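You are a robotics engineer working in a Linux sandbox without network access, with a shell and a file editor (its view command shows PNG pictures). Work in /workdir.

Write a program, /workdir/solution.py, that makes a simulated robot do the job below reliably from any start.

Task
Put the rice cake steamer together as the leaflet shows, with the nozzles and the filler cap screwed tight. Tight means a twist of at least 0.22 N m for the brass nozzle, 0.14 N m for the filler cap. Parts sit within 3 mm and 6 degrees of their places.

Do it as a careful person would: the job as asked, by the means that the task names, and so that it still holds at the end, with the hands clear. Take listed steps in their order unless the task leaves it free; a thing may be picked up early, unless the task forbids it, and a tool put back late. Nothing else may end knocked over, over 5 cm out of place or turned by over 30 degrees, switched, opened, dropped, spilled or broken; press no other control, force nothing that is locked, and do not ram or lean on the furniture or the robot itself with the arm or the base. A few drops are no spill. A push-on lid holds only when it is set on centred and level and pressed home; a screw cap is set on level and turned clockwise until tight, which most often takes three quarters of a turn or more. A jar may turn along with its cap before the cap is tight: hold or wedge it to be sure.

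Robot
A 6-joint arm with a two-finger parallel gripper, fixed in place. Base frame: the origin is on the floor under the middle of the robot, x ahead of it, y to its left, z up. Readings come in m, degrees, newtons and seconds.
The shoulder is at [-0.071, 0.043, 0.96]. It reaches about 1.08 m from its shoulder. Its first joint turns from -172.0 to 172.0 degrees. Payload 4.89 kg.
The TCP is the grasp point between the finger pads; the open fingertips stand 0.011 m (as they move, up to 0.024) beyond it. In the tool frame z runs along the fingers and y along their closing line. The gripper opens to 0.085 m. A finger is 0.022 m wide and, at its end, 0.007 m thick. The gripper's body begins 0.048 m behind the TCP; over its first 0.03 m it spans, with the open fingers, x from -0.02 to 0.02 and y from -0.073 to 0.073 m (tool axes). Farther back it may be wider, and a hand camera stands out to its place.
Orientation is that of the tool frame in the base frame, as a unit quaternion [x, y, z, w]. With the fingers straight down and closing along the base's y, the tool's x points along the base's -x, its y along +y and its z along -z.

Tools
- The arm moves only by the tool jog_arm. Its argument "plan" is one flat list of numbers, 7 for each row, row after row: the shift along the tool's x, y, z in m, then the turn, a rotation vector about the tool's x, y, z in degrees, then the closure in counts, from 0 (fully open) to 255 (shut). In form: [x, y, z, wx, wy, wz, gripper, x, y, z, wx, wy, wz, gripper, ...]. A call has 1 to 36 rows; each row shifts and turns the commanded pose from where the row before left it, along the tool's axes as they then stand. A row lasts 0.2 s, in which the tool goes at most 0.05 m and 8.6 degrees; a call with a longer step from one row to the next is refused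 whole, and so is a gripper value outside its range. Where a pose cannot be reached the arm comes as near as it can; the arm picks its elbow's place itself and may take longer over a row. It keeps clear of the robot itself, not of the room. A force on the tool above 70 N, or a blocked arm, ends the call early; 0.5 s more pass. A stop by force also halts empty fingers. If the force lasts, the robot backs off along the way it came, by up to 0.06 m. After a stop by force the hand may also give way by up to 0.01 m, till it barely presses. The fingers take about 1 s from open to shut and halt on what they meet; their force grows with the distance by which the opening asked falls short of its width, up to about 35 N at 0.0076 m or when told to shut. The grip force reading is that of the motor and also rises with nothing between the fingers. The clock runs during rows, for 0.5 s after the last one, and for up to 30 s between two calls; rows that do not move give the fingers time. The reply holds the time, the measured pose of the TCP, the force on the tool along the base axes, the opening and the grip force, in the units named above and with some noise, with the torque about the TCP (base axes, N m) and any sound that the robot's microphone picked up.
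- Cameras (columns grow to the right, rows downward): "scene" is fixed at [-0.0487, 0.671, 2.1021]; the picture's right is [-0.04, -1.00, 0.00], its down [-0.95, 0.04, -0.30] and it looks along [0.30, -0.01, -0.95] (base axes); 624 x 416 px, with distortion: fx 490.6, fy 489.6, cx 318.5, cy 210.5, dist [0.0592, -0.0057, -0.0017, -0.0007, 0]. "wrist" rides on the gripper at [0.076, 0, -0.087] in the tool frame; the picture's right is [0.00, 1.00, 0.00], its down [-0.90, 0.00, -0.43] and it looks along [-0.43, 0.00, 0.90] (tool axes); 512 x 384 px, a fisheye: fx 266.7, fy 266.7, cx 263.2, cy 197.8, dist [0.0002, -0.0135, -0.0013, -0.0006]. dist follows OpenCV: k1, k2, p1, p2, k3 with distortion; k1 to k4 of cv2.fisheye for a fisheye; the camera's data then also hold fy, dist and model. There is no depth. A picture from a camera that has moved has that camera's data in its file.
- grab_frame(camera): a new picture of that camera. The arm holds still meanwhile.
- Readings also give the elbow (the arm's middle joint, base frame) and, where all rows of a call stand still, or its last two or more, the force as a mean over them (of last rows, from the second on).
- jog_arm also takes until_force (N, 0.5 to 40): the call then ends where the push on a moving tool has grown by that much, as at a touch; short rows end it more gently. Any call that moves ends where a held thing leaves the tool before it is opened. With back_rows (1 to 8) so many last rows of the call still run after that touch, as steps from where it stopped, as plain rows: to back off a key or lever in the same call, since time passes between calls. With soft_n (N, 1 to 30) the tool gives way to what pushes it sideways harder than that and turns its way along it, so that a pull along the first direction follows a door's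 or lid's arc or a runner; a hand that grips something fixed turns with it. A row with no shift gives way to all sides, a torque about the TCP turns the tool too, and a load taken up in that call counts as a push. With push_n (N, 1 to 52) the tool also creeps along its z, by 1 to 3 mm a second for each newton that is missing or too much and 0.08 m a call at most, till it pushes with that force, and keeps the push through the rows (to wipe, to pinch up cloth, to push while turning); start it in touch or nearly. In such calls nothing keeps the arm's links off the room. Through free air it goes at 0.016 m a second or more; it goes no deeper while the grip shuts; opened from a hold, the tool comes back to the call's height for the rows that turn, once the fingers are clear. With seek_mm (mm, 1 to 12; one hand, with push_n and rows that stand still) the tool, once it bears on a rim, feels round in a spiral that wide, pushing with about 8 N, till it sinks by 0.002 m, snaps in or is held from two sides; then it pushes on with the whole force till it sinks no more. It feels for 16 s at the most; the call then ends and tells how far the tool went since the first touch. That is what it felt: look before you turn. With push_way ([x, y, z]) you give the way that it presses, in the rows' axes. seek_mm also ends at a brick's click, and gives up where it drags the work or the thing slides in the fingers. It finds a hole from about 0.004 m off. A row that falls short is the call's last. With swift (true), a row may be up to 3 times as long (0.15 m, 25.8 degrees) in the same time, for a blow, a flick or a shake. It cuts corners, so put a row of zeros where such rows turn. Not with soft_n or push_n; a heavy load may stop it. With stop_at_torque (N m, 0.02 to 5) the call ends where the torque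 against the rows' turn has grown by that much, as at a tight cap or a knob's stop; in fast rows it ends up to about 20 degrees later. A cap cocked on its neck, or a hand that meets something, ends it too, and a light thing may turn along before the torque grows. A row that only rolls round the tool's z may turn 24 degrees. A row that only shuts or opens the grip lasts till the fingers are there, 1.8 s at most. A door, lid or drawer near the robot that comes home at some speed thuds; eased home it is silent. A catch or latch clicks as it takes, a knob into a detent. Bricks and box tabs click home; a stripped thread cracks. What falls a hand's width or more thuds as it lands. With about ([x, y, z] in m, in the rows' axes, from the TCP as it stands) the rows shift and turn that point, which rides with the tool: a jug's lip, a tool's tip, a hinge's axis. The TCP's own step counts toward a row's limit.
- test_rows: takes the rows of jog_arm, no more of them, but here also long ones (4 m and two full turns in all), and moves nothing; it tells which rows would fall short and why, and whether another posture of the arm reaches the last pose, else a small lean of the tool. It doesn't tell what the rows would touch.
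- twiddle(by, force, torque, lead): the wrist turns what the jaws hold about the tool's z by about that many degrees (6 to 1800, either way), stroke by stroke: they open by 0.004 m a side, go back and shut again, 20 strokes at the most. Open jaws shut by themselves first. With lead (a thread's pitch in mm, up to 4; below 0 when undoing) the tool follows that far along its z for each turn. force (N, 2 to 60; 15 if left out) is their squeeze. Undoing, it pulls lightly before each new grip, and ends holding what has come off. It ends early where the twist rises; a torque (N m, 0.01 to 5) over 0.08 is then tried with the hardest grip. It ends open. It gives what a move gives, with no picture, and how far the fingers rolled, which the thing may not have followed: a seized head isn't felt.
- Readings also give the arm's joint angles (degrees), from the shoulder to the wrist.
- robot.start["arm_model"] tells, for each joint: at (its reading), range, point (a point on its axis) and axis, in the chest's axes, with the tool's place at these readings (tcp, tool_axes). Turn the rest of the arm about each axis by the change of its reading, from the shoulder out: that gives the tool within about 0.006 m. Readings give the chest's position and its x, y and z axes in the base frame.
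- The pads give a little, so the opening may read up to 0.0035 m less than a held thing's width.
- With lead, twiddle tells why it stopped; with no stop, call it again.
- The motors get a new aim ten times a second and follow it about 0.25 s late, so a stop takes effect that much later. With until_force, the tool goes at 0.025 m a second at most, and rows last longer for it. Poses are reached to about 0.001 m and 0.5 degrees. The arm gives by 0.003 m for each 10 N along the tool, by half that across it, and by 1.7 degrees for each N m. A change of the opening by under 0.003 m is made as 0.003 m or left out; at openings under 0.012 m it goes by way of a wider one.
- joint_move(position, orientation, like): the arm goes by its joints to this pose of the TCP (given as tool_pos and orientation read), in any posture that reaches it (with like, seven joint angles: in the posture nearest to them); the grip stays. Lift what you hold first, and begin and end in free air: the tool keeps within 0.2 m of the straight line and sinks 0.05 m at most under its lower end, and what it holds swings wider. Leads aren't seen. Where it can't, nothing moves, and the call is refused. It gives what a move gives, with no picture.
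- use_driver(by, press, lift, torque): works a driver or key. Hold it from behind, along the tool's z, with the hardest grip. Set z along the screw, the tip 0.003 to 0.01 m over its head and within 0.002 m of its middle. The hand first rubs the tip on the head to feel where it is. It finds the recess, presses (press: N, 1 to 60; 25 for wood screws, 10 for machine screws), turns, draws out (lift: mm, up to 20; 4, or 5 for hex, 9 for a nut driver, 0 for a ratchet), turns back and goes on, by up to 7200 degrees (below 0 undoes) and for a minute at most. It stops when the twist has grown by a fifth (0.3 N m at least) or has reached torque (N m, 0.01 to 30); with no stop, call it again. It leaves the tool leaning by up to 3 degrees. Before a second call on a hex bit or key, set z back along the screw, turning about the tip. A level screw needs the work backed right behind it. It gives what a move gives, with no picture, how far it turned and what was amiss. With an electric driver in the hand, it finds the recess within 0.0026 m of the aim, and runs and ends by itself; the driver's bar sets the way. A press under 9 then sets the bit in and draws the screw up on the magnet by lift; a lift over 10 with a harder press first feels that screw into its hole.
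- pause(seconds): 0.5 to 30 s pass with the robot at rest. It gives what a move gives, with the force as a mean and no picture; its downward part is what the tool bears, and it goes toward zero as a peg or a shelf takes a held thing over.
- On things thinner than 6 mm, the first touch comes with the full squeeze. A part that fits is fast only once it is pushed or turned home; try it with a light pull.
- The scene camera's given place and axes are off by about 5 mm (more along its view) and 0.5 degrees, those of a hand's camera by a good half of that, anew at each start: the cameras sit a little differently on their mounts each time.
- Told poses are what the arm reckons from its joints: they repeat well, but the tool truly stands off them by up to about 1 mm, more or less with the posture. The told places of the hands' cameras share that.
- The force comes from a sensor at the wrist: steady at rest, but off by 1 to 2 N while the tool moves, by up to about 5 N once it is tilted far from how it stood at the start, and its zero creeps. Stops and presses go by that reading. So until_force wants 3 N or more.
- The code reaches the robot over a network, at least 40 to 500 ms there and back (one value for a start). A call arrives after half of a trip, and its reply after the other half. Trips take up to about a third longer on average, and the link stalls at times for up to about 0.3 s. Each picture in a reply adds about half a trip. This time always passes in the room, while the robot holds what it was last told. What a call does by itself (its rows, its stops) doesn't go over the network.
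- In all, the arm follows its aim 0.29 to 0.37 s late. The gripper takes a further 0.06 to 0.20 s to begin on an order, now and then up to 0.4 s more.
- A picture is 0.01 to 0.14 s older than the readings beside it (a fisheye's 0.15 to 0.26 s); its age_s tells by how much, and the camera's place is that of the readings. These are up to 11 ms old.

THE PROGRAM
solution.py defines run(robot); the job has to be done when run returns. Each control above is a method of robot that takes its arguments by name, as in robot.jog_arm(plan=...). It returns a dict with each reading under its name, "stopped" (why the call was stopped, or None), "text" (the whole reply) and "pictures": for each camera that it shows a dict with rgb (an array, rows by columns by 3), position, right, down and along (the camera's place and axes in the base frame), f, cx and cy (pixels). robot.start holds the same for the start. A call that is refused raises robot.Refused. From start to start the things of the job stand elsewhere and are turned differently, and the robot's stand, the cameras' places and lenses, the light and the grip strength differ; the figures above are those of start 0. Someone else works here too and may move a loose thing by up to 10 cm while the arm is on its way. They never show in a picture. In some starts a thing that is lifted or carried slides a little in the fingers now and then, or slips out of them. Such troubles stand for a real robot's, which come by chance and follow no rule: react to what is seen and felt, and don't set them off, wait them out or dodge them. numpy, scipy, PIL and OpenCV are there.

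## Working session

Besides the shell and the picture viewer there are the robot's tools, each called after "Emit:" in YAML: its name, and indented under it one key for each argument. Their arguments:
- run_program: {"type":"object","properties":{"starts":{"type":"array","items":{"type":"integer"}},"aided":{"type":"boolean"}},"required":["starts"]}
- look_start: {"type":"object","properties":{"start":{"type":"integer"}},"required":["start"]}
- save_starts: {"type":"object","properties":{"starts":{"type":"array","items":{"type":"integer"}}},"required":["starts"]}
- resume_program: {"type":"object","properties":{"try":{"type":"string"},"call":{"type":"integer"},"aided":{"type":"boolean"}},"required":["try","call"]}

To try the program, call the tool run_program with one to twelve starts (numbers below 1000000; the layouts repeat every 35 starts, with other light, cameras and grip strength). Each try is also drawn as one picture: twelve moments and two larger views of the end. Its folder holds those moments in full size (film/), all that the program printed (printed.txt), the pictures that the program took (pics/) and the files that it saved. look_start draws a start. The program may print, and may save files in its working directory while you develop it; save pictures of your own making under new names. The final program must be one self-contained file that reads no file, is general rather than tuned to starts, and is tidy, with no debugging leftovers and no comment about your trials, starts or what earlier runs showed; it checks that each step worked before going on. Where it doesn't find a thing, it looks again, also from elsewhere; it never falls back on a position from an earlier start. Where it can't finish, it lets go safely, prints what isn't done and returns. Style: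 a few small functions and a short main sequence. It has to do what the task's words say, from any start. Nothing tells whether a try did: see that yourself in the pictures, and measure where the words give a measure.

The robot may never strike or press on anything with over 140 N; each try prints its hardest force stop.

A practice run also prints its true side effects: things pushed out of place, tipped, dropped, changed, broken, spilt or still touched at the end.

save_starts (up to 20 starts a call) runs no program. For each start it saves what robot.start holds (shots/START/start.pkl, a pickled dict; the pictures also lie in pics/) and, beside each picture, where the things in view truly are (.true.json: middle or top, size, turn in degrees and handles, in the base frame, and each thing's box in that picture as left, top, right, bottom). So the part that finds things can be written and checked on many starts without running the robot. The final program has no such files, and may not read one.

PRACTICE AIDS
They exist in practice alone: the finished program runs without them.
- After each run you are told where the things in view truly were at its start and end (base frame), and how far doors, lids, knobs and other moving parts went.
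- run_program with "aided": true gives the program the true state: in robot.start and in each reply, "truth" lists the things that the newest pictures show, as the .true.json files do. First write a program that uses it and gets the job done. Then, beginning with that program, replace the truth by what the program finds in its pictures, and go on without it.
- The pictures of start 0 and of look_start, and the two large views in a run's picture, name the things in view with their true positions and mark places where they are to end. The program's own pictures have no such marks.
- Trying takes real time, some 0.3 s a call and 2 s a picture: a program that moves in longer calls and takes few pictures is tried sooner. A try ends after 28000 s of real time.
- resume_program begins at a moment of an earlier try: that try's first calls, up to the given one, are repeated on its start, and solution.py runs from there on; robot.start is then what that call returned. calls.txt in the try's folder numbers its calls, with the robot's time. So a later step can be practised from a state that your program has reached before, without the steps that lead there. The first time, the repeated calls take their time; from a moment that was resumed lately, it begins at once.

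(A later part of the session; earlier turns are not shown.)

View /workdir/dev/a.png

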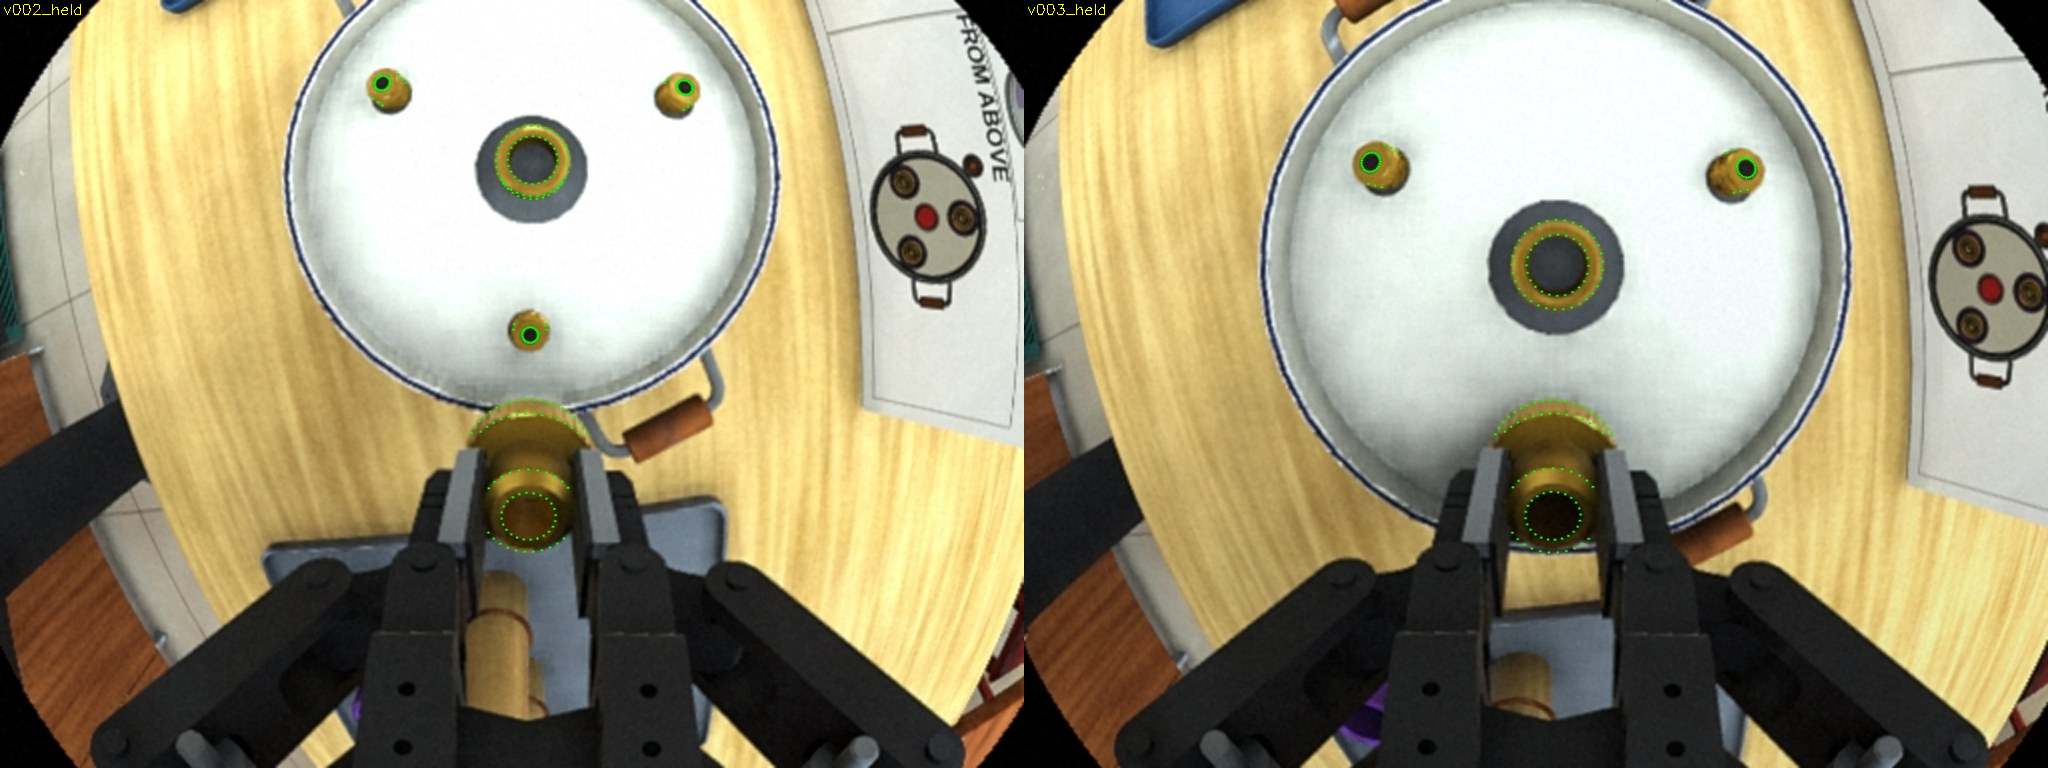

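```bash
cd /workdir; ls; ls src dev runs; wc -l src/*.py dev/*.py; cat src/10_shapes.py src/20_vision.py
```

```text
dev
pics
runs
shots
solution.py
src
start0
dev:
a.png
b.png
ba.py
ba0.pkl
build.py
devhooks.py
geo.py
grid.py
head0.py
lib0.py
m0.png
m1.png
m2.png
m3.png
meas.py
montage.py
mount0.pkl
t_detect.py
x1.py
x2.py

runs:
002_start1
003_start0
004_start0
005_start0
006_start0
007_start0
008_start0
009_start0

src:
10_shapes.py
20_vision.py
30_plan.py
40_arm.py
50_job.py
  113 src/10_shapes.py
  225 src/20_vision.py
  159 src/30_plan.py
   59 src/40_arm.py
   93 src/50_job.py
   57 dev/ba.py
    8 dev/build.py
   44 dev/devhooks.py
   60 dev/geo.py
   11 dev/grid.py
   42 dev/head0.py
   37 dev/lib0.py
   24 dev/meas.py
   16 dev/montage.py
   34 dev/t_detect.py
   52 dev/x1.py
   54 dev/x2.py
 1088 total
"""Puts the rice cake steamer together: dish, nozzles, filler cap, tubes, sleeves, push stick."""
from dataclasses import dataclass

import cv2
import numpy as np
from scipy.spatial.transform import Rotation

MM = 0.001
UP = np.array([0.0, 0.0, 1.0])


class Trouble(Exception):
    """A step cannot be finished."""


# ---------------------------------------------------------------- poses

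def pose_of(position, axes=np.eye(3)):
    pose = np.eye(4)
    pose[:3, :3], pose[:3, 3] = axes, position
    return pose


def turn(degrees):
    return Rotation.from_rotvec(degrees, degrees=True).as_matrix()


def turn_of(axes):
    return Rotation.from_matrix(axes).as_rotvec(degrees=True)


def moved(pose, points):
    return np.asarray(points) @ pose[:3, :3].T + pose[:3, 3]


def shifted(pose, shift):
    return pose_of(pose[:3, 3] + shift, pose[:3, :3])


def polar(radius, degrees, z=0.0):
    a = np.radians(degrees)
    return np.stack(np.broadcast_arrays(radius * np.cos(a), radius * np.sin(a), z), -1)


def bearing(vector):
    return np.degrees(np.arctan2(vector[1], vector[0]))


def wrapped(degrees):
    return (degrees + 180.0) % 360.0 - 180.0


def lean_of(pose):
    return np.degrees(np.arccos(np.clip(pose[2, 2], -1, 1)))


def apart(a, b):
    return float(np.hypot(*(a[:2, 3] - b[:2, 3])))


# ---------------------------------------------------------------- the parts (mm, from the foot's middle)

@dataclass
class Shape:
    """solids: upright pipes (x, y, foot, top, bore radius, radius, edges that show), with the edges
    b(ase), o(uter rim), i(nner rim), s(ides). colours: rings (height, radius, colour) that tell the part."""
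    solids: list
    colours: list
    radius: float
    height: float


STUDS = polar(54.0, np.array([90.0, 210.0, 330.0]))
HOLDER = polar(102.0, 130.0)
SHAPES = {
    'boiler': Shape([(0, 0, 0, 76, 0, 84.5, 'o'), (0, 0, 78, 94, 7.4, 11, 'bos'), (0, 0, 94, 96, 7.4, 9, 'i'),
                     (*HOLDER[:2], 10, 64.5, 11, 14, 'i'), (104, 0, 45, 66, 0, 26, ''), (-104, 0, 45, 66, 0, 26, '')]
                    + [(x, y, 78, 94, 2.5, 5.5, 'is') for x, y, _ in STUDS],
                    [(78, 32, 'grey'), (78, 74, 'grey'), (95, 9, 'brass'), (78, 105, 'wood')], 85, 96),
    'dish': Shape([(0, 0, 0, 3, 18, 44, 'i'), (0, 0, 0, 16, 77.5, 80.5, 'bo')]
                  + [(x, y, 0, 3, 6.75, 9, 'i') for x, y, _ in STUDS],
                  [(3, 25, 'white'), (3, 42, 'white'), (3, 12, 'blue')], 80.5, 16),
    'nozzle': Shape([(0, 0, 0, 12, 6, 18, 'bos'), (0, 0, 12, 30, 6, 11, 'os'), (0, 0, 30, 32, 6.2, 9, 'i')],
                    [(12, 15, 'brass'), (31, 9, 'brass'), (32, 2, 'dark')], 18, 32),
    'cap': Shape([(0, 0, 0, 20.5, 0, 16, 'bos')], [(22, 4, 'red'), (22, 13, 'red')], 16, 22),
    'tube': Shape([(0, 0, 0, 36, 11.6, 17, 'bs'), (0, 0, 37, 39, 11.6, 20, 'o'), (0, 0, 40, 108, 11.6, 17, 'os'),
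                   (0, 0, 108, 110, 11.6, 15, 'i')],
                  [(110, 14, 'wood'), (110, 3, 'dark'), (110, 8, 'dark')], 20, 110),
    'sleeve': Shape([(0, 0, 0, 39.5, 17.75, 22, 'bois')], [(40, 20, 'purple')], 22, 40),
    'stick': Shape([(0, 0, 0, 50, 0, 10, 's'), (0, 0, 54, 137, 0, 7, 'os')],
                   [(136, 4, 'brown'), (105, 4, 'brown'), (75, 4, 'brown'), (40, 7, 'brown')], 10, 138),
}
# hue from, hue to, least and most saturation, least and most brightness
COLOURS = {'red': (-14, 12, 0.6, 1, 0.3, 1), 'purple': (-105, -65, 0.35, 1, 0.08, 1),
           'blue': (-165, -130, 0.35, 1, 0.1, 1), 'brass': (30, 62, 0.6, 1, 0.2, 1),
           'wood': (28, 64, 0.2, 0.72, 0.4, 1), 'brown': (5, 31, 0.5, 1, 0.12, 1),
           'grey': (-180, 180, 0, 0.3, 0.25, 0.85), 'white': (-180, 180, 0, 0.25, 0.6, 1),
           'dark': (-180, 180, 0, 1, 0, 0.36)}


@dataclass(eq=False)
class Thing:
    kind: str
    pose: np.ndarray

    @property
    def shape(self):
        return SHAPES[self.kind]

    @property
    def foot(self):
        return self.pose[:3, 3]


# ---------------------------------------------------------------- seeing

def nudge(step):
    """The pose for a shift in mm and a turn in degrees."""
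    return pose_of(step[:3] * MM, turn(step[3:]))


def finger_tip(opening):
    """How far the fingertips stand beyond the TCP."""
    return np.sqrt(0.05715 ** 2 - (opening / 2 - 0.0049) ** 2) - 0.0328


class View:
    """A picture with its camera's pose, and the hand if that shows in it."""

    def __init__(self, picture, mount=np.eye(4), tool=None, opening=0.0):
        self.lens, self.tool, self.opening = picture, tool, opening
        axes = np.array([picture['right'], picture['down'], picture['along']], float).T
        self.pose = pose_of(picture['position'], Rotation.from_matrix(axes).as_matrix()) @ mount
        rgb = np.asarray(picture['rgb'], np.float32) / 255
        self.image = cv2.GaussianBlur(np.sqrt(rgb + 0.03), (0, 0), 0.7)
        hue, saturation, value = cv2.split(cv2.cvtColor(cv2.GaussianBlur(rgb, (0, 0), 0.5), cv2.COLOR_RGB2HSV))
        hue, value = wrapped(hue), np.minimum(value / np.percentile(value, 95), 1)
        self.colours = {name: ((hue >= h0) & (hue <= h1) & (saturation >= s0) & (saturation <= s1)
                               & (value >= v0) & (value <= v1)).astype(np.float32)
                        for name, (h0, h1, s0, s1, v0, v1) in COLOURS.items()}
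        soft = cv2.GaussianBlur(self.image, (0, 0), 0.8)
        gx, gy = np.gradient(soft, axis=1), np.gradient(soft, axis=0)
        self.slopes = np.dstack([(gx * gx).sum(2), 2 * (gx * gy).sum(2), (gy * gy).sum(2)])

    def pixels(self, points, mount=np.eye(4)):
        x, y, z = np.moveaxis(moved(np.linalg.inv(self.pose @ mount), points), -1, 0)
        k = self.lens['dist']
        if self.lens['model'] == 'fisheye':
            r = np.hypot(x, y) + 1e-9
            t = np.arctan2(r, z)
            scale = np.where(t < 1.05, t * np.polyval([k[3], k[2], k[1], k[0], 1], t * t), 9.0) / r
            u, v = x * scale, y * scale
        else:
            a, b = x / z, y / z
            r2 = a * a + b * b
            scale = np.where((r2 < 2) & (z > 0), np.polyval([k[4], k[1], k[0], 1], r2), 9.0)
            u = a * scale + 2 * k[2] * a * b + k[3] * (r2 + 2 * a * a)
            v = b * scale + k[2] * (r2 + 2 * b * b) + 2 * k[3] * a * b
        return np.stack([self.lens['f'] * u + self.lens['cx'], self.lens['fy'] * v + self.lens['cy']], -1)

    def shows(self, points, others=()):
        """Which points lie in the picture, hidden neither by the hand nor by the other things."""
        pixels, eye = self.pixels(points), self.pose[:3, 3]
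        free = np.all((pixels > 4) & (pixels < np.array(self.image.shape[1::-1]) - 5), -1)
        if self.tool is not None:
            free &= ~behind_hand(points, eye, self.tool, self.opening)
        for other in others:
            free &= ~behind(other, points, eye, -1.0)
        return free


def sample(image, pixels, how=cv2.INTER_LINEAR):
    return cv2.remap(image, pixels.astype(np.float32), None, how)


def slab(start, way, low, high):
    """The span of t for which start + t * way lies between low and high."""
    way = np.where(np.abs(way) < 1e-9, 1e-9, way)
    a, b = (low - start) / way, (high - start) / way
    return np.minimum(a, b), np.maximum(a, b)


def behind(thing, points, eye, shrink):
    """Which points a thing hides from the eye, its walls thinned by shrink mm."""
    inverse = np.linalg.inv(thing.pose)
    start = moved(inverse, points) / MM
    way = moved(inverse, eye) / MM - start
    hidden = np.zeros(len(start), bool)
    for x, y, foot, top, bore, radius, _ in thing.shape.solids:
        t0, t1 = slab(start[:, 2], way[:, 2], foot + shrink, top - shrink)
        t0, t1 = np.maximum(t0, 0), np.minimum(t1, 1)
        p, d = start[:, :2] - (x, y), way[:, :2]
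        nearest = np.clip(-(p * d).sum(1) / ((d * d).sum(1) + 1e-9), t0, t1)
        r0, r1, least = (np.linalg.norm(p + t[:, None] * d, axis=1) for t in (t0, t1, nearest))
        hidden |= (t0 < t1) & (least < radius - shrink) & (np.maximum(r0, r1) > bore + shrink)
    return hidden


def behind_hand(points, eye, tool, opening):
    inverse = np.linalg.inv(tool)
    start = moved(inverse, points) / MM
    way = moved(inverse, eye) / MM - start
    half, tip = opening / 2 / MM, finger_tip(opening) / MM
    boxes = [((-12.5, half - 1.5, tip - 40), (12.5, half + 9, tip + 1.5)),
             ((-10, half, tip - 45), (10, half + 16, tip - 12)),
             ((-21, half - 1, -90), (21, 75, tip - 41)), ((-40, 0, -60), (21, 45, -47))]
    hidden = np.zeros(len(start), bool)
    for side in (np.array([1, 1, 1]), np.array([1, -1, 1])):
        for low, high in boxes:
            t0, t1 = slab(start * side, way * side, np.array(low), np.array(high))
            hidden |= np.maximum(t0.max(1), 0) < np.minimum(t1.min(1), 1)
    return hidden


def outline(view, thing, others=()):
    """The points of a thing's edges that show in a view (its own frame) and their normals in the picture."""
    eye = moved(np.linalg.inv(thing.pose), view.pose[:3, 3]) / MM
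    points, ways = [], []
    for x, y, foot, top, bore, radius, edges in thing.shape.solids:
        for edge, z, r in (('b', foot, radius), ('o', top, radius), ('i', top, bore)):
            if edge in edges:
                angles = np.linspace(0, 360, int(np.clip(3 * r, 24, 90)), endpoint=False)
                points.append(polar(r, angles, z) + (x, y, 0))
                ways.append(polar(1.0, angles + 90))
        distance = np.hypot(eye[0] - x, eye[1] - y)
        if 's' in edges and distance > 1.2 * radius:
            heights = np.arange(foot + 2, top - 1, 2.0 / np.sin(np.arctan2(distance, abs(eye[2] - top))))
            for side in (-1, 1):
                angle = bearing(eye - (x, y, 0)) + side * np.degrees(np.arccos(radius / distance))
                points.append(polar(radius, angle, heights) + (x, y, 0))
                ways.append(np.tile(UP, (len(heights), 1)))
    points, ways = np.vstack(points) * MM, np.vstack(ways) * 0.1 * MM
    placed = moved(thing.pose, points)
    free = view.shows(placed, others) & ~behind(thing, placed, view.pose[:3, 3], 0.15)
    along = view.pixels(moved(thing.pose, points + ways)) - view.pixels(placed)
    normals = along[:, ::-1] * (1, -1) / (np.linalg.norm(along, axis=1, keepdims=True) + 1e-12)
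    return points[free], normals[free]


def find_edges(view, pixels, normals, reach):
    """How far along each normal the picture's edge lies (px), and how much that counts (0 to 1)."""
    steps = np.arange(-reach - 0.5, reach + 0.51, 0.125)
    lines = sample(view.image, pixels[:, None] + steps[:, None] * normals[:, None], cv2.INTER_CUBIC)
    slope = np.linalg.norm(lines[:, 8:] - lines[:, :-8], axis=2)
    peaks = np.zeros_like(slope)
    peaks[:, 1:-1] = slope[:, 1:-1] * (slope[:, 1:-1] >= np.maximum(slope[:, :-2], slope[:, 2:]))
    best = (peaks * np.exp(-0.5 * (steps[4:-4] / reach) ** 2)).argmax(1)
    return steps[4:-4][best], np.clip((peaks[np.arange(len(best)), best] - 0.008) / 0.03, 0, 1)


def best_guesses(view, thing, spread, frame, others, count=4):
    """The steps (as for nudge, in frame) within about twice spread whose outline lies best on edges."""
    points, normals = outline(view, thing, others)
    if len(points) < 12:
        return []
    points, (nx, ny) = points[::1 + len(points) // 160], normals[::1 + len(points) // 160].T
    steps = np.random.default_rng(0).normal(size=(500 * np.count_nonzero(spread) - 500, 6)) * spread
    local = moved(np.linalg.inv(frame) @ thing.pose, points)
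    tried = moved(frame, local @ turn(steps[:, 3:]).transpose(0, 2, 1) + steps[:, None, :3] * MM)
    slope = (sample(view.slopes, view.pixels(tried)) * np.c_[nx * nx, nx * ny, ny * ny]).sum(2)
    score = np.minimum(np.sqrt(np.abs(slope)), 0.04).mean(1)
    return [np.zeros(6)] + list(steps[np.argsort(-score)[:count]])


def refine(views, thing, step, spread, frame, others):
    """Fits the outline to the edges. step and spread: six figures for the thing, six for the camera's mount.
    Gives the step, the pose and the share of the outline that lies on an edge."""
    free = np.flatnonzero(spread)
    local = np.linalg.inv(frame) @ thing.pose

    def pose_at(s):
        return frame @ nudge(s[:6]) @ local

    for reach in (4.0, 2.5, 1.5, 1.5, 1.5):
        rows, gaps, weights = [], [], []
        for view in views:
            points, normals = outline(view, Thing(thing.kind, pose_at(step)), others)
            if len(points) < 12:
                return step, pose_at(step), 0.0
            pixels, *near = (view.pixels(moved(pose_at(s), points), nudge(s[6:]))
                             for s in [step, *(step + 0.01 * np.eye(12)[free])])
            gap, weight = find_edges(view, pixels, normals, reach)
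            rows.append(((np.array(near) - pixels) * normals).sum(2).T / 0.01)
            gaps.append(gap)
            weights.append(weight)
        rows, gaps, weights = np.vstack(rows), np.concatenate(gaps), np.concatenate(weights)
        change, prior = np.zeros(len(free)), 1 / spread[free] ** 2
        for _ in range(6):
            trust = weights / (1 + ((gaps - rows @ change) / (0.3 * reach)) ** 2)
            change = np.linalg.solve(rows.T * trust @ rows + np.diag(prior), rows.T * trust @ gaps - prior * step[free])
        step = step + change @ np.eye(12)[free]
    return step, pose_at(step), float(np.mean(np.minimum(2 * weights, 1) * (np.abs(gaps - rows @ change) < 0.9)))


def fit(view, thing, spread, others=(), frame=None):
    """The pose near a thing's own that matches the view best, and how well (0 to 1).
    spread: how far off it may be along (mm) and about (degrees) the axes of frame."""
    frame = pose_of(thing.foot) if frame is None else frame
    spread = np.array(spread, float)
    fits = [refine([view], thing, np.r_[step, np.zeros(6)], np.r_[spread, np.zeros(6)], frame, others)[1:]
            for step in best_guesses(view, thing, spread, frame, others)]
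    return max(fits, key=lambda f: f[1], default=(thing.pose, 0.0))


def spot(view, kind, middle, span, step, count):
    """The places within span of middle where the colours of an upright part show best, with their scores."""
    shape = SHAPES[kind]
    ticks = np.arange(-span, span, step)
    grid = np.stack(np.broadcast_arrays(ticks[None, :], ticks[:, None], 0.0), -1) + middle
    planes, score = {}, np.ones(grid.shape[:2], np.float32)
    for z, radius, colour in shape.colours:
        if z not in planes:
            planes[z] = view.pixels(grid + UP * z * MM)
        cells = int(np.ceil(radius * MM / step))
        ring = np.zeros((2 * cells + 1,) * 2, np.float32)
        spots = np.rint(polar(radius * MM / step, np.arange(0, 360, 5.0))[:, :2]).astype(int) + cells
        np.add.at(ring, tuple(spots.T), 1 / len(spots))
        score *= cv2.filter2D(sample(view.colours[colour], planes[z]), -1, ring)
    score, found = cv2.GaussianBlur(score, (0, 0), 1.0), []
    for _ in range(count):
        row, column = np.unravel_index(score.argmax(), score.shape)
        found.append((grid[row, column], float(score[row, column])))
        cv2.circle(score, (int(column), int(row)), int(1.2 * shape.radius * MM / step), 0, -1)
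    return found


def detect(view, kind, middle, span, others=(), count=5):
    """The upright parts of a kind that a view shows within span of middle, the best first."""
    found = []
    for place, score in spot(view, kind, middle, span, 1.5 * MM, count):
        if score > 0.12:
            starts = [Thing(kind, pose_of(place, turn(UP * yaw))) for yaw in TURNS.get(kind, [0])]
            spread = (3, 3, 0, 0, 0, 8 if kind in TURNS else 0)
            found.append(max((fit(view, start, spread, others) for start in starts), key=lambda f: f[1]) + (score,))
    return sorted(found, key=lambda f: -f[1])


TURNS = {'boiler': range(0, 360, 24), 'dish': range(0, 120, 24)}
```

```bash
cd /workdir; cat src/30_plan.py src/40_arm.py src/50_job.py
```

```text
# ---------------------------------------------------------------- reach and room

def hand_axes(heading, tilt):
    """Fingers down, closing level, the camera toward heading, the fingertips swung that way by tilt."""
    return turn(UP * heading) @ turn([0, -tilt, 0]) @ np.diag([1.0, -1.0, -1.0])


class Body:
    """The arm's measures, for poses of the tool (one, or an array of them)."""

    def __init__(self, start):
        model = start['arm_model']
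        base, shoulder, _, elbow, wrist1, wrist2, wrist3 = np.array(model['point'])
        axis = np.array(model['axis'])
        self.base = base + start['chest position']
        self.span = sum(np.linalg.norm(np.cross(link, axis[1])) for link in (elbow - shoulder, wrist1 - elbow))
        self.aside = (wrist2 - base) @ axis[1]
        self.link = abs((wrist3 - wrist2) @ axis[5])
        self.length = (np.array(model['tcp']) - wrist2) @ axis[6]

    def wrist(self, tools):
        """The middles of the wrist's three housings, the reach that is left (m) and the last joint's angle."""
        third = tools[..., :3, 3] - self.length * tools[..., :3, 2]
        x, y, _ = np.moveaxis(third - self.base, -1, 0)
        across = polar(1.0, np.degrees(np.arctan2(y, x) - np.arcsin(self.aside / np.hypot(x, y))) + 90)
        out = np.cross(tools[..., :3, 2], across)
        out /= np.linalg.norm(out, axis=-1, keepdims=True)
        second = third - self.link * out
        first = second - self.aside * across
        roll = np.degrees(np.arctan2((out * tools[..., :3, 1]).sum(-1), -(out * tools[..., :3, 0]).sum(-1)))
        return np.stack([first, second, third], -2), self.span - np.linalg.norm(first - self.base, axis=-1), roll

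    def slack(self, tools):
        return self.wrist(tools)[1]

    def roll(self, tools):
        return self.wrist(tools)[2]

    def outward(self, point):
        return bearing(point - self.base)

    def drawn_in(self, tool, slack=0.012):
        """The pose, drawn toward the robot as far as it takes to reach it."""
        for _ in range(4):
            tool = shifted(tool, polar(min(self.slack(tool) - slack, 0), self.outward(tool[:3, 3])))
        return tool

    def room(self, tools, opening, things, load=None):
        """The least distance (m) of the hand, the wrist and a load (a thing, posed in the tool frame) from things."""
        balls = hand_balls(opening)
        if load is not None:
            levels = np.linspace(0, load.shape.height, 4)[:, None]
            skin = moved(load.pose, polar(load.shape.radius, np.arange(0, 360, 20), levels).reshape(-1, 3) * MM)
            balls = np.vstack([balls, np.c_[skin, np.zeros(len(skin))]])
        points = balls[:, :3] @ np.swapaxes(tools[..., :3, :3], -1, -2) + tools[..., None, :3, 3]
        points = np.concatenate([points, self.wrist(tools)[0]], -2)
        radii = np.r_[balls[:, 3], 0.075, 0.065, 0.065]
        least = np.ones(tools.shape[:-2])
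        for thing in things:
            px, py, pz = np.moveaxis(moved(np.linalg.inv(thing.pose), points) / MM, -1, 0)
            for x, y, foot, top, bore, radius, _ in thing.shape.solids:
                r = np.hypot(px - x, py - y)
                gap = np.hypot(np.maximum(np.maximum(r - radius, bore - r), 0),
                               np.maximum(np.maximum(pz - top, foot - pz), 0))
                least = np.minimum(least, (gap * MM - radii).min(-1))
        return least


def hand_balls(opening):
    """Balls (x, y, z, radius in the tool frame) that fill the fingers, the gripper's body and the camera."""
    half, tip = opening / 2 / MM, finger_tip(opening) / MM
    side = [(x, half + 3.5, tip - back, 3.5) for x in (-7.5, 7.5) for back in (3.5, 12, 22)]
    side += [(0, half + 8, tip - 28, 10), (0, half + 14, tip - 46, 17), (0, half + 22, tip - 60, 19),
             (0, min(half + 38, 55), -62, 20), (0, 25, -66, 20)]
    middle = [(0, 0, -66, 20), (0, 0, -95, 42), (0, 0, -140, 44), (0, 0, -185, 48), (45, 0, -115, 22),
              (80, -10, -98, 24), (80, 10, -98, 24)]
    return np.array(side + [(x, -y, z, r) for x, y, z, r in side] + middle) * MM


def between(start, goal, swing):
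    """Poses from start to goal that swing about the upright by so many degrees and tip the short way."""
    tip = turn_of(turn(-UP * swing) @ goal[:3, :3] @ start[:3, :3].T)
    way = goal[:3, 3] - start[:3, 3]
    count = int(max(np.linalg.norm(way) / 0.02, (abs(swing) + np.linalg.norm(tip)) / 6)) + 1
    return [pose_of(start[:3, 3] + s * way, turn(UP * swing * s) @ turn(tip * s) @ start[:3, :3])
            for s in np.arange(1, count + 1) / count]


def route(body, start, goal, opening, things, load=None):
    """Up, across and down to a goal, as low as leaves room, without winding the last joint past its end."""
    rough = wrapped(body.outward(goal[:3, 3]) - body.outward(start[:3, 3])) - body.roll(goal) + body.roll(start)
    swing = rough + wrapped(bearing(goal[:3, 1]) - bearing(start[:3, 1]) - rough)
    at_ends = body.room(np.array([start, goal]), opening, things, load).min()
    for height in max(start[2, 3], goal[2, 3]) + np.arange(0, 0.3, 0.015):
        first, second = (shifted(end, UP * (height - end[2, 3])) for end in (start, goal))
        legs = [[body.drawn_in(pose, 0.008) for pose in between(*leg)]
                for leg in ((start, first, 0), (first, second, swing), (second, goal, 0))]
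        rise, across, fall = (body.room(np.array(leg), opening, things, load).min() for leg in legs)
        if across > 0.022 and min(rise, fall) > min(at_ends, 0.01) - 0.002:
            return [pose for leg in legs for pose in leg]
    raise Trouble('no free way for the arm')


# ---------------------------------------------------------------- grips

@dataclass
class Grip:
    """Where a part is held (mm): the width, the lowest height for the fingertips and the top of what they hold,
    the distance of that from the part's axis, the play before shutting, and the greatest tilt (degrees)."""
    width: float
    low: float
    top: float
    out: float = 0.0
    play: float = 16.0
    tilt: float = 40.0


GRIPS = {'dish': Grip(3, 4.5, 16, out=79, play=13, tilt=24), 'nozzle': Grip(22, 14.5, 30, tilt=28),
         'cap': Grip(32, 7, 22, tilt=24), 'tube': Grip(34, 80, 108), 'sleeve': Grip(44, 17, 40, play=14),
         'stick': Grip(14, 106, 136)}


def grasp_pose(kind, heading, tilt, side=1):
    """The tool's pose in the frame of a part that it holds."""
    grip, axes = GRIPS[kind], hand_axes(heading, tilt)
    tip = grip.low + 11 * abs(np.sin(np.radians(tilt)))
    middle = (tip + grip.top) / 2
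    beyond = finger_tip(grip.width * MM) - (middle - tip) * MM / np.cos(np.radians(tilt))
    return pose_of((UP * middle + side * grip.out * axes[:, 1]) * MM - beyond * axes[:, 2], axes)


def pose_cost(body, tools, rise, opening, things):
    """How bad these poses are for work that also needs the pose higher by rise; infinite where they won't do."""
    slack = np.minimum(body.slack(tools), body.slack(tools + pose_of(UP * rise) - np.eye(4))) / MM
    roll, room = np.abs(body.roll(tools)), body.room(tools, opening, things) / MM
    cost = 0.6 * np.maximum(28 - slack, 0) + 2 * np.maximum(14 - room, 0) + 0.3 * np.maximum(roll - 150, 0)
    return np.where((slack > 9) & (roll < 165) & (room > 1), cost, np.inf)


def plan_grasp(body, thing, goals, things, roll):
    """The grasp and the one of the goals (poses of the thing) that suit both the pick and the placing best."""
    grip, best = GRIPS[thing.kind], (np.inf, None, None)
    opening, goals = (grip.width + grip.play) * MM, np.array(goals)
    for tilt in np.arange(0, grip.tilt + 1, 4):
        for side in (1, -1) if grip.out else (1,):
            grasps = np.array([grasp_pose(thing.kind, heading, tilt, side) for heading in range(0, 360, 10)])
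            picks = thing.pose @ grasps
            pick_costs = pose_cost(body, picks, 0.05, opening, things) + 0.01 * np.abs(body.roll(picks) - roll)
            for index in np.argsort(pick_costs)[:36 if grip.out else 3]:
                least = pick_costs[index] + 0.5 * abs(tilt - 8)
                if least < best[0]:
                    places = goals @ grasps[index]
                    costs = (least + pose_cost(body, places, 0.06, opening, things)
                             + 0.02 * np.abs(body.roll(places) - body.roll(picks[index])))
                    if costs.min() < best[0]:
                        best = (costs.min(), grasps[index], goals[costs.argmin()])
    return best


# ---------------------------------------------------------------- moving

class Arm:
    """The robot's controls in base-frame poses, with the latest readings."""

    def __init__(self, robot):
        self.robot, self.body, self.mount, self.closure = robot, Body(robot.start), np.eye(4), 0.0
        self.read(robot.start)
        self.aim = self.tool

    def read(self, reply):
        self.tool = pose_of(reply['tool_pos'], Rotation.from_quat(reply['orientation']).as_matrix())
        self.force, self.torque = np.array(reply['force']), np.array(reply['wrist_torque'])
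        self.opening, self.squeeze, self.stopped = reply['opening'], reply['gripper_force'], reply['stopped']
        self.reply = reply  #DEV
        dev_reply(self, reply)  #DEV

    def jog(self, rows, **options):
        """Runs rows of shift and turn. Gives whether they ran to their end."""
        for first in range(0, len(rows), 36):
            plan = [float(value) for row in rows[first:first + 36] for value in (*row, self.closure)]
            self.read(self.robot.jog_arm(plan=plan, **options))
            if self.stopped:
                break
        if self.stopped or 'soft_n' in options or 'push_n' in options:
            self.aim = self.tool
        return not self.stopped

    def follow(self, poses, step=0.03, rest=1, **options):
        """Moves through poses by at most step per row, then rests. Gives whether it got to the end."""
        rows = []
        for pose in poses:
            shift, swing = pose[:3, 3] - self.aim[:3, 3], turn_of(self.aim[:3, :3].T @ pose[:3, :3])
            count = int(np.ceil(max(np.linalg.norm(shift) / step, np.linalg.norm(swing) / 8) - 1e-6))
            rows += [(*shift @ self.aim[:3, :3] @ turn(swing * i / count) / count, *swing / count) for i in range(count)]
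            self.aim = pose
        return self.jog(rows + [(0,) * 6] * rest, **options)

    def settle(self, pose):
        """Goes straight to a pose nearby, in free air, and trims what the readings show to be left over."""
        self.follow([pose], 0.015)
        for _ in range(3):
            shift, swing = pose[:3, 3] - self.tool[:3, 3], turn_of(pose[:3, :3] @ self.tool[:3, :3].T)
            shift, swing = shift * (np.abs(shift) > (0.6 * MM, 0.6 * MM, 0.9 * MM)), swing * (np.abs(swing) > 0.4)
            if not (shift.any() or swing.any()):
                break
            self.aim = pose_of(pose[:3, 3] - shift, turn(-swing) @ pose[:3, :3])
            self.follow([pose])

    def set_opening(self, opening):
        self.closure = float(np.clip(255 * (1 - opening / 0.085), 0, 255))
        self.jog([(0,) * 6])
        self.jog([(0,) * 6] * 2)

    def look(self, camera='wrist'):
        picture = self.robot.grab_frame(camera=camera)['pictures'][camera]
        return View(picture, self.mount, self.tool, self.opening) if camera == 'wrist' else View(picture)


# ---------------------------------------------------------------- the bench

COUNTS = {'dish': 1, 'nozzle': 3, 'cap': 1, 'tube': 3, 'sleeve': 3, 'stick': 1}
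GOOD_FIT = 0.78
TRAY = 4 * MM


class Bench:
    """The arm, and where things were last seen: the boiler, the parts on it and the loose ones."""

    def __init__(self, robot):
        self.arm = Arm(robot)
        self.body = self.arm.body
        self.boiler, self.fitted, self.loose, self.load = None, [], [], None

    def things(self, *but):
        return [t for t in [self.boiler, *self.fitted, *self.loose] if t is not None and t not in but]

    def travel(self, goal):
        arm = self.arm
        if not arm.follow(route(self.body, arm.aim, goal, arm.opening, self.things(), self.load), rest=2):
            raise Trouble(f'the arm was stopped on its way ({arm.stopped})')

    def look_at(self, point, distance, roll, tilt):
        """A picture of a point from about that distance, with the last joint at about roll."""
        axes = hand_axes(self.body.outward(point) + 180 - roll, tilt)
        self.travel(self.body.drawn_in(pose_of(point - axes @ (0.076 - 0.3 * distance, 0, 0.95 * distance - 0.087),
                                               axes), 0.025))
        return self.arm.look()

    def note_loose(self, view):
        """Takes in the loose parts that a view shows; a part at a new place replaces one that is not seen."""
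        middle = np.r_[view.pose[:2, 3] + 0.3 * view.pose[:2, 2] * (view.pose[2, 3] - self.table), self.table + TRAY]
        for kind, count in COUNTS.items():
            left = count - sum(t.kind == kind for t in self.fitted + [self.load] if t)
            seen = []
            for pose, quality, _ in detect(view, kind, middle, 0.28, self.fitted, left + 2) if left else []:
                if (quality > GOOD_FIT and apart(pose, self.boiler.pose) > 0.09
                        and all(apart(pose, t.pose) > 1.7 * t.shape.radius * MM for t in seen)):
                    seen.append(Thing(kind, pose))
            unseen = [t for t in self.loose if t.kind == kind
                      and all(apart(t.pose, s.pose) > 1.7 * t.shape.radius * MM for s in seen)]
            unseen.sort(key=lambda t: len(outline(view, t)[0]))
            self.loose = [t for t in self.loose if t.kind != kind] + (seen + unseen)[:left]
        dev_loose(self, view)  #DEV

    @property
    def table(self):
        return self.boiler.foot[2]


def find_boiler(bench):
    """Finds the boiler in the scene picture, else by looking round with the hand's camera."""
    arm = bench.arm
    ahead = np.r_[arm.tool[:2, 3], 0.74]
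    place, score = spot(View(arm.robot.start['pictures']['scene']), 'boiler', ahead, 0.9, 3 * MM, 1)[0]
    print('scene', place, score)  #DEV
    around = [np.r_[bench.body.base[:2], 0.74] + polar(0.75, bench.body.outward(ahead) + swing)
              for swing in (0, 30, -30, 60, -60)]
    for point in [place] * (score > 0.05) + around:
        view = bench.look_at(point, 0.36, 0, -5)
        for pose, quality, _ in detect(view, 'boiler', point, 0.3, count=2)[:1]:
            print('boiler', pose[:3, 3], quality)  #DEV
            if quality > 0.65:
                bench.boiler = Thing('boiler', pose)
                return
    raise Trouble('the boiler was not found')


def calibrate(bench):
    """Finds how the hand's camera sits, from pictures of the boiler with the hand turned five ways."""
    arm, boiler = bench.arm, bench.boiler
    top = boiler.foot + UP * 0.08
    views = [bench.look_at(top, *way) for way in ((0.2, 0, -20), (0.22, -75, 0), (0.2, -150, 22),
                                                  (0.22, 75, 0), (0.2, 150, 22))]
    frame, step = pose_of(boiler.foot), np.zeros(12)
    for _ in range(3):
        step, pose, quality = refine(views, boiler, step, np.array([5, 5, 3, 0, 0, 5, 3, 3, 3, .5, .5, .5]), frame, ())
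    print('calibration', step.round(2), pose[:3, 3].round(4), quality)  #DEV
    if quality < GOOD_FIT:
        return False
    arm.mount, boiler.pose = nudge(step[6:]), pose
    return True


def survey(bench):
    """Looks at the table on both sides of the boiler."""
    outward = bench.body.outward(bench.boiler.foot)
    for side in (-1, 1):
        view = bench.look_at(bench.boiler.foot + polar(0.29, outward + side * 95), 0.32, 140, 15)
        bench.note_loose(view)
```

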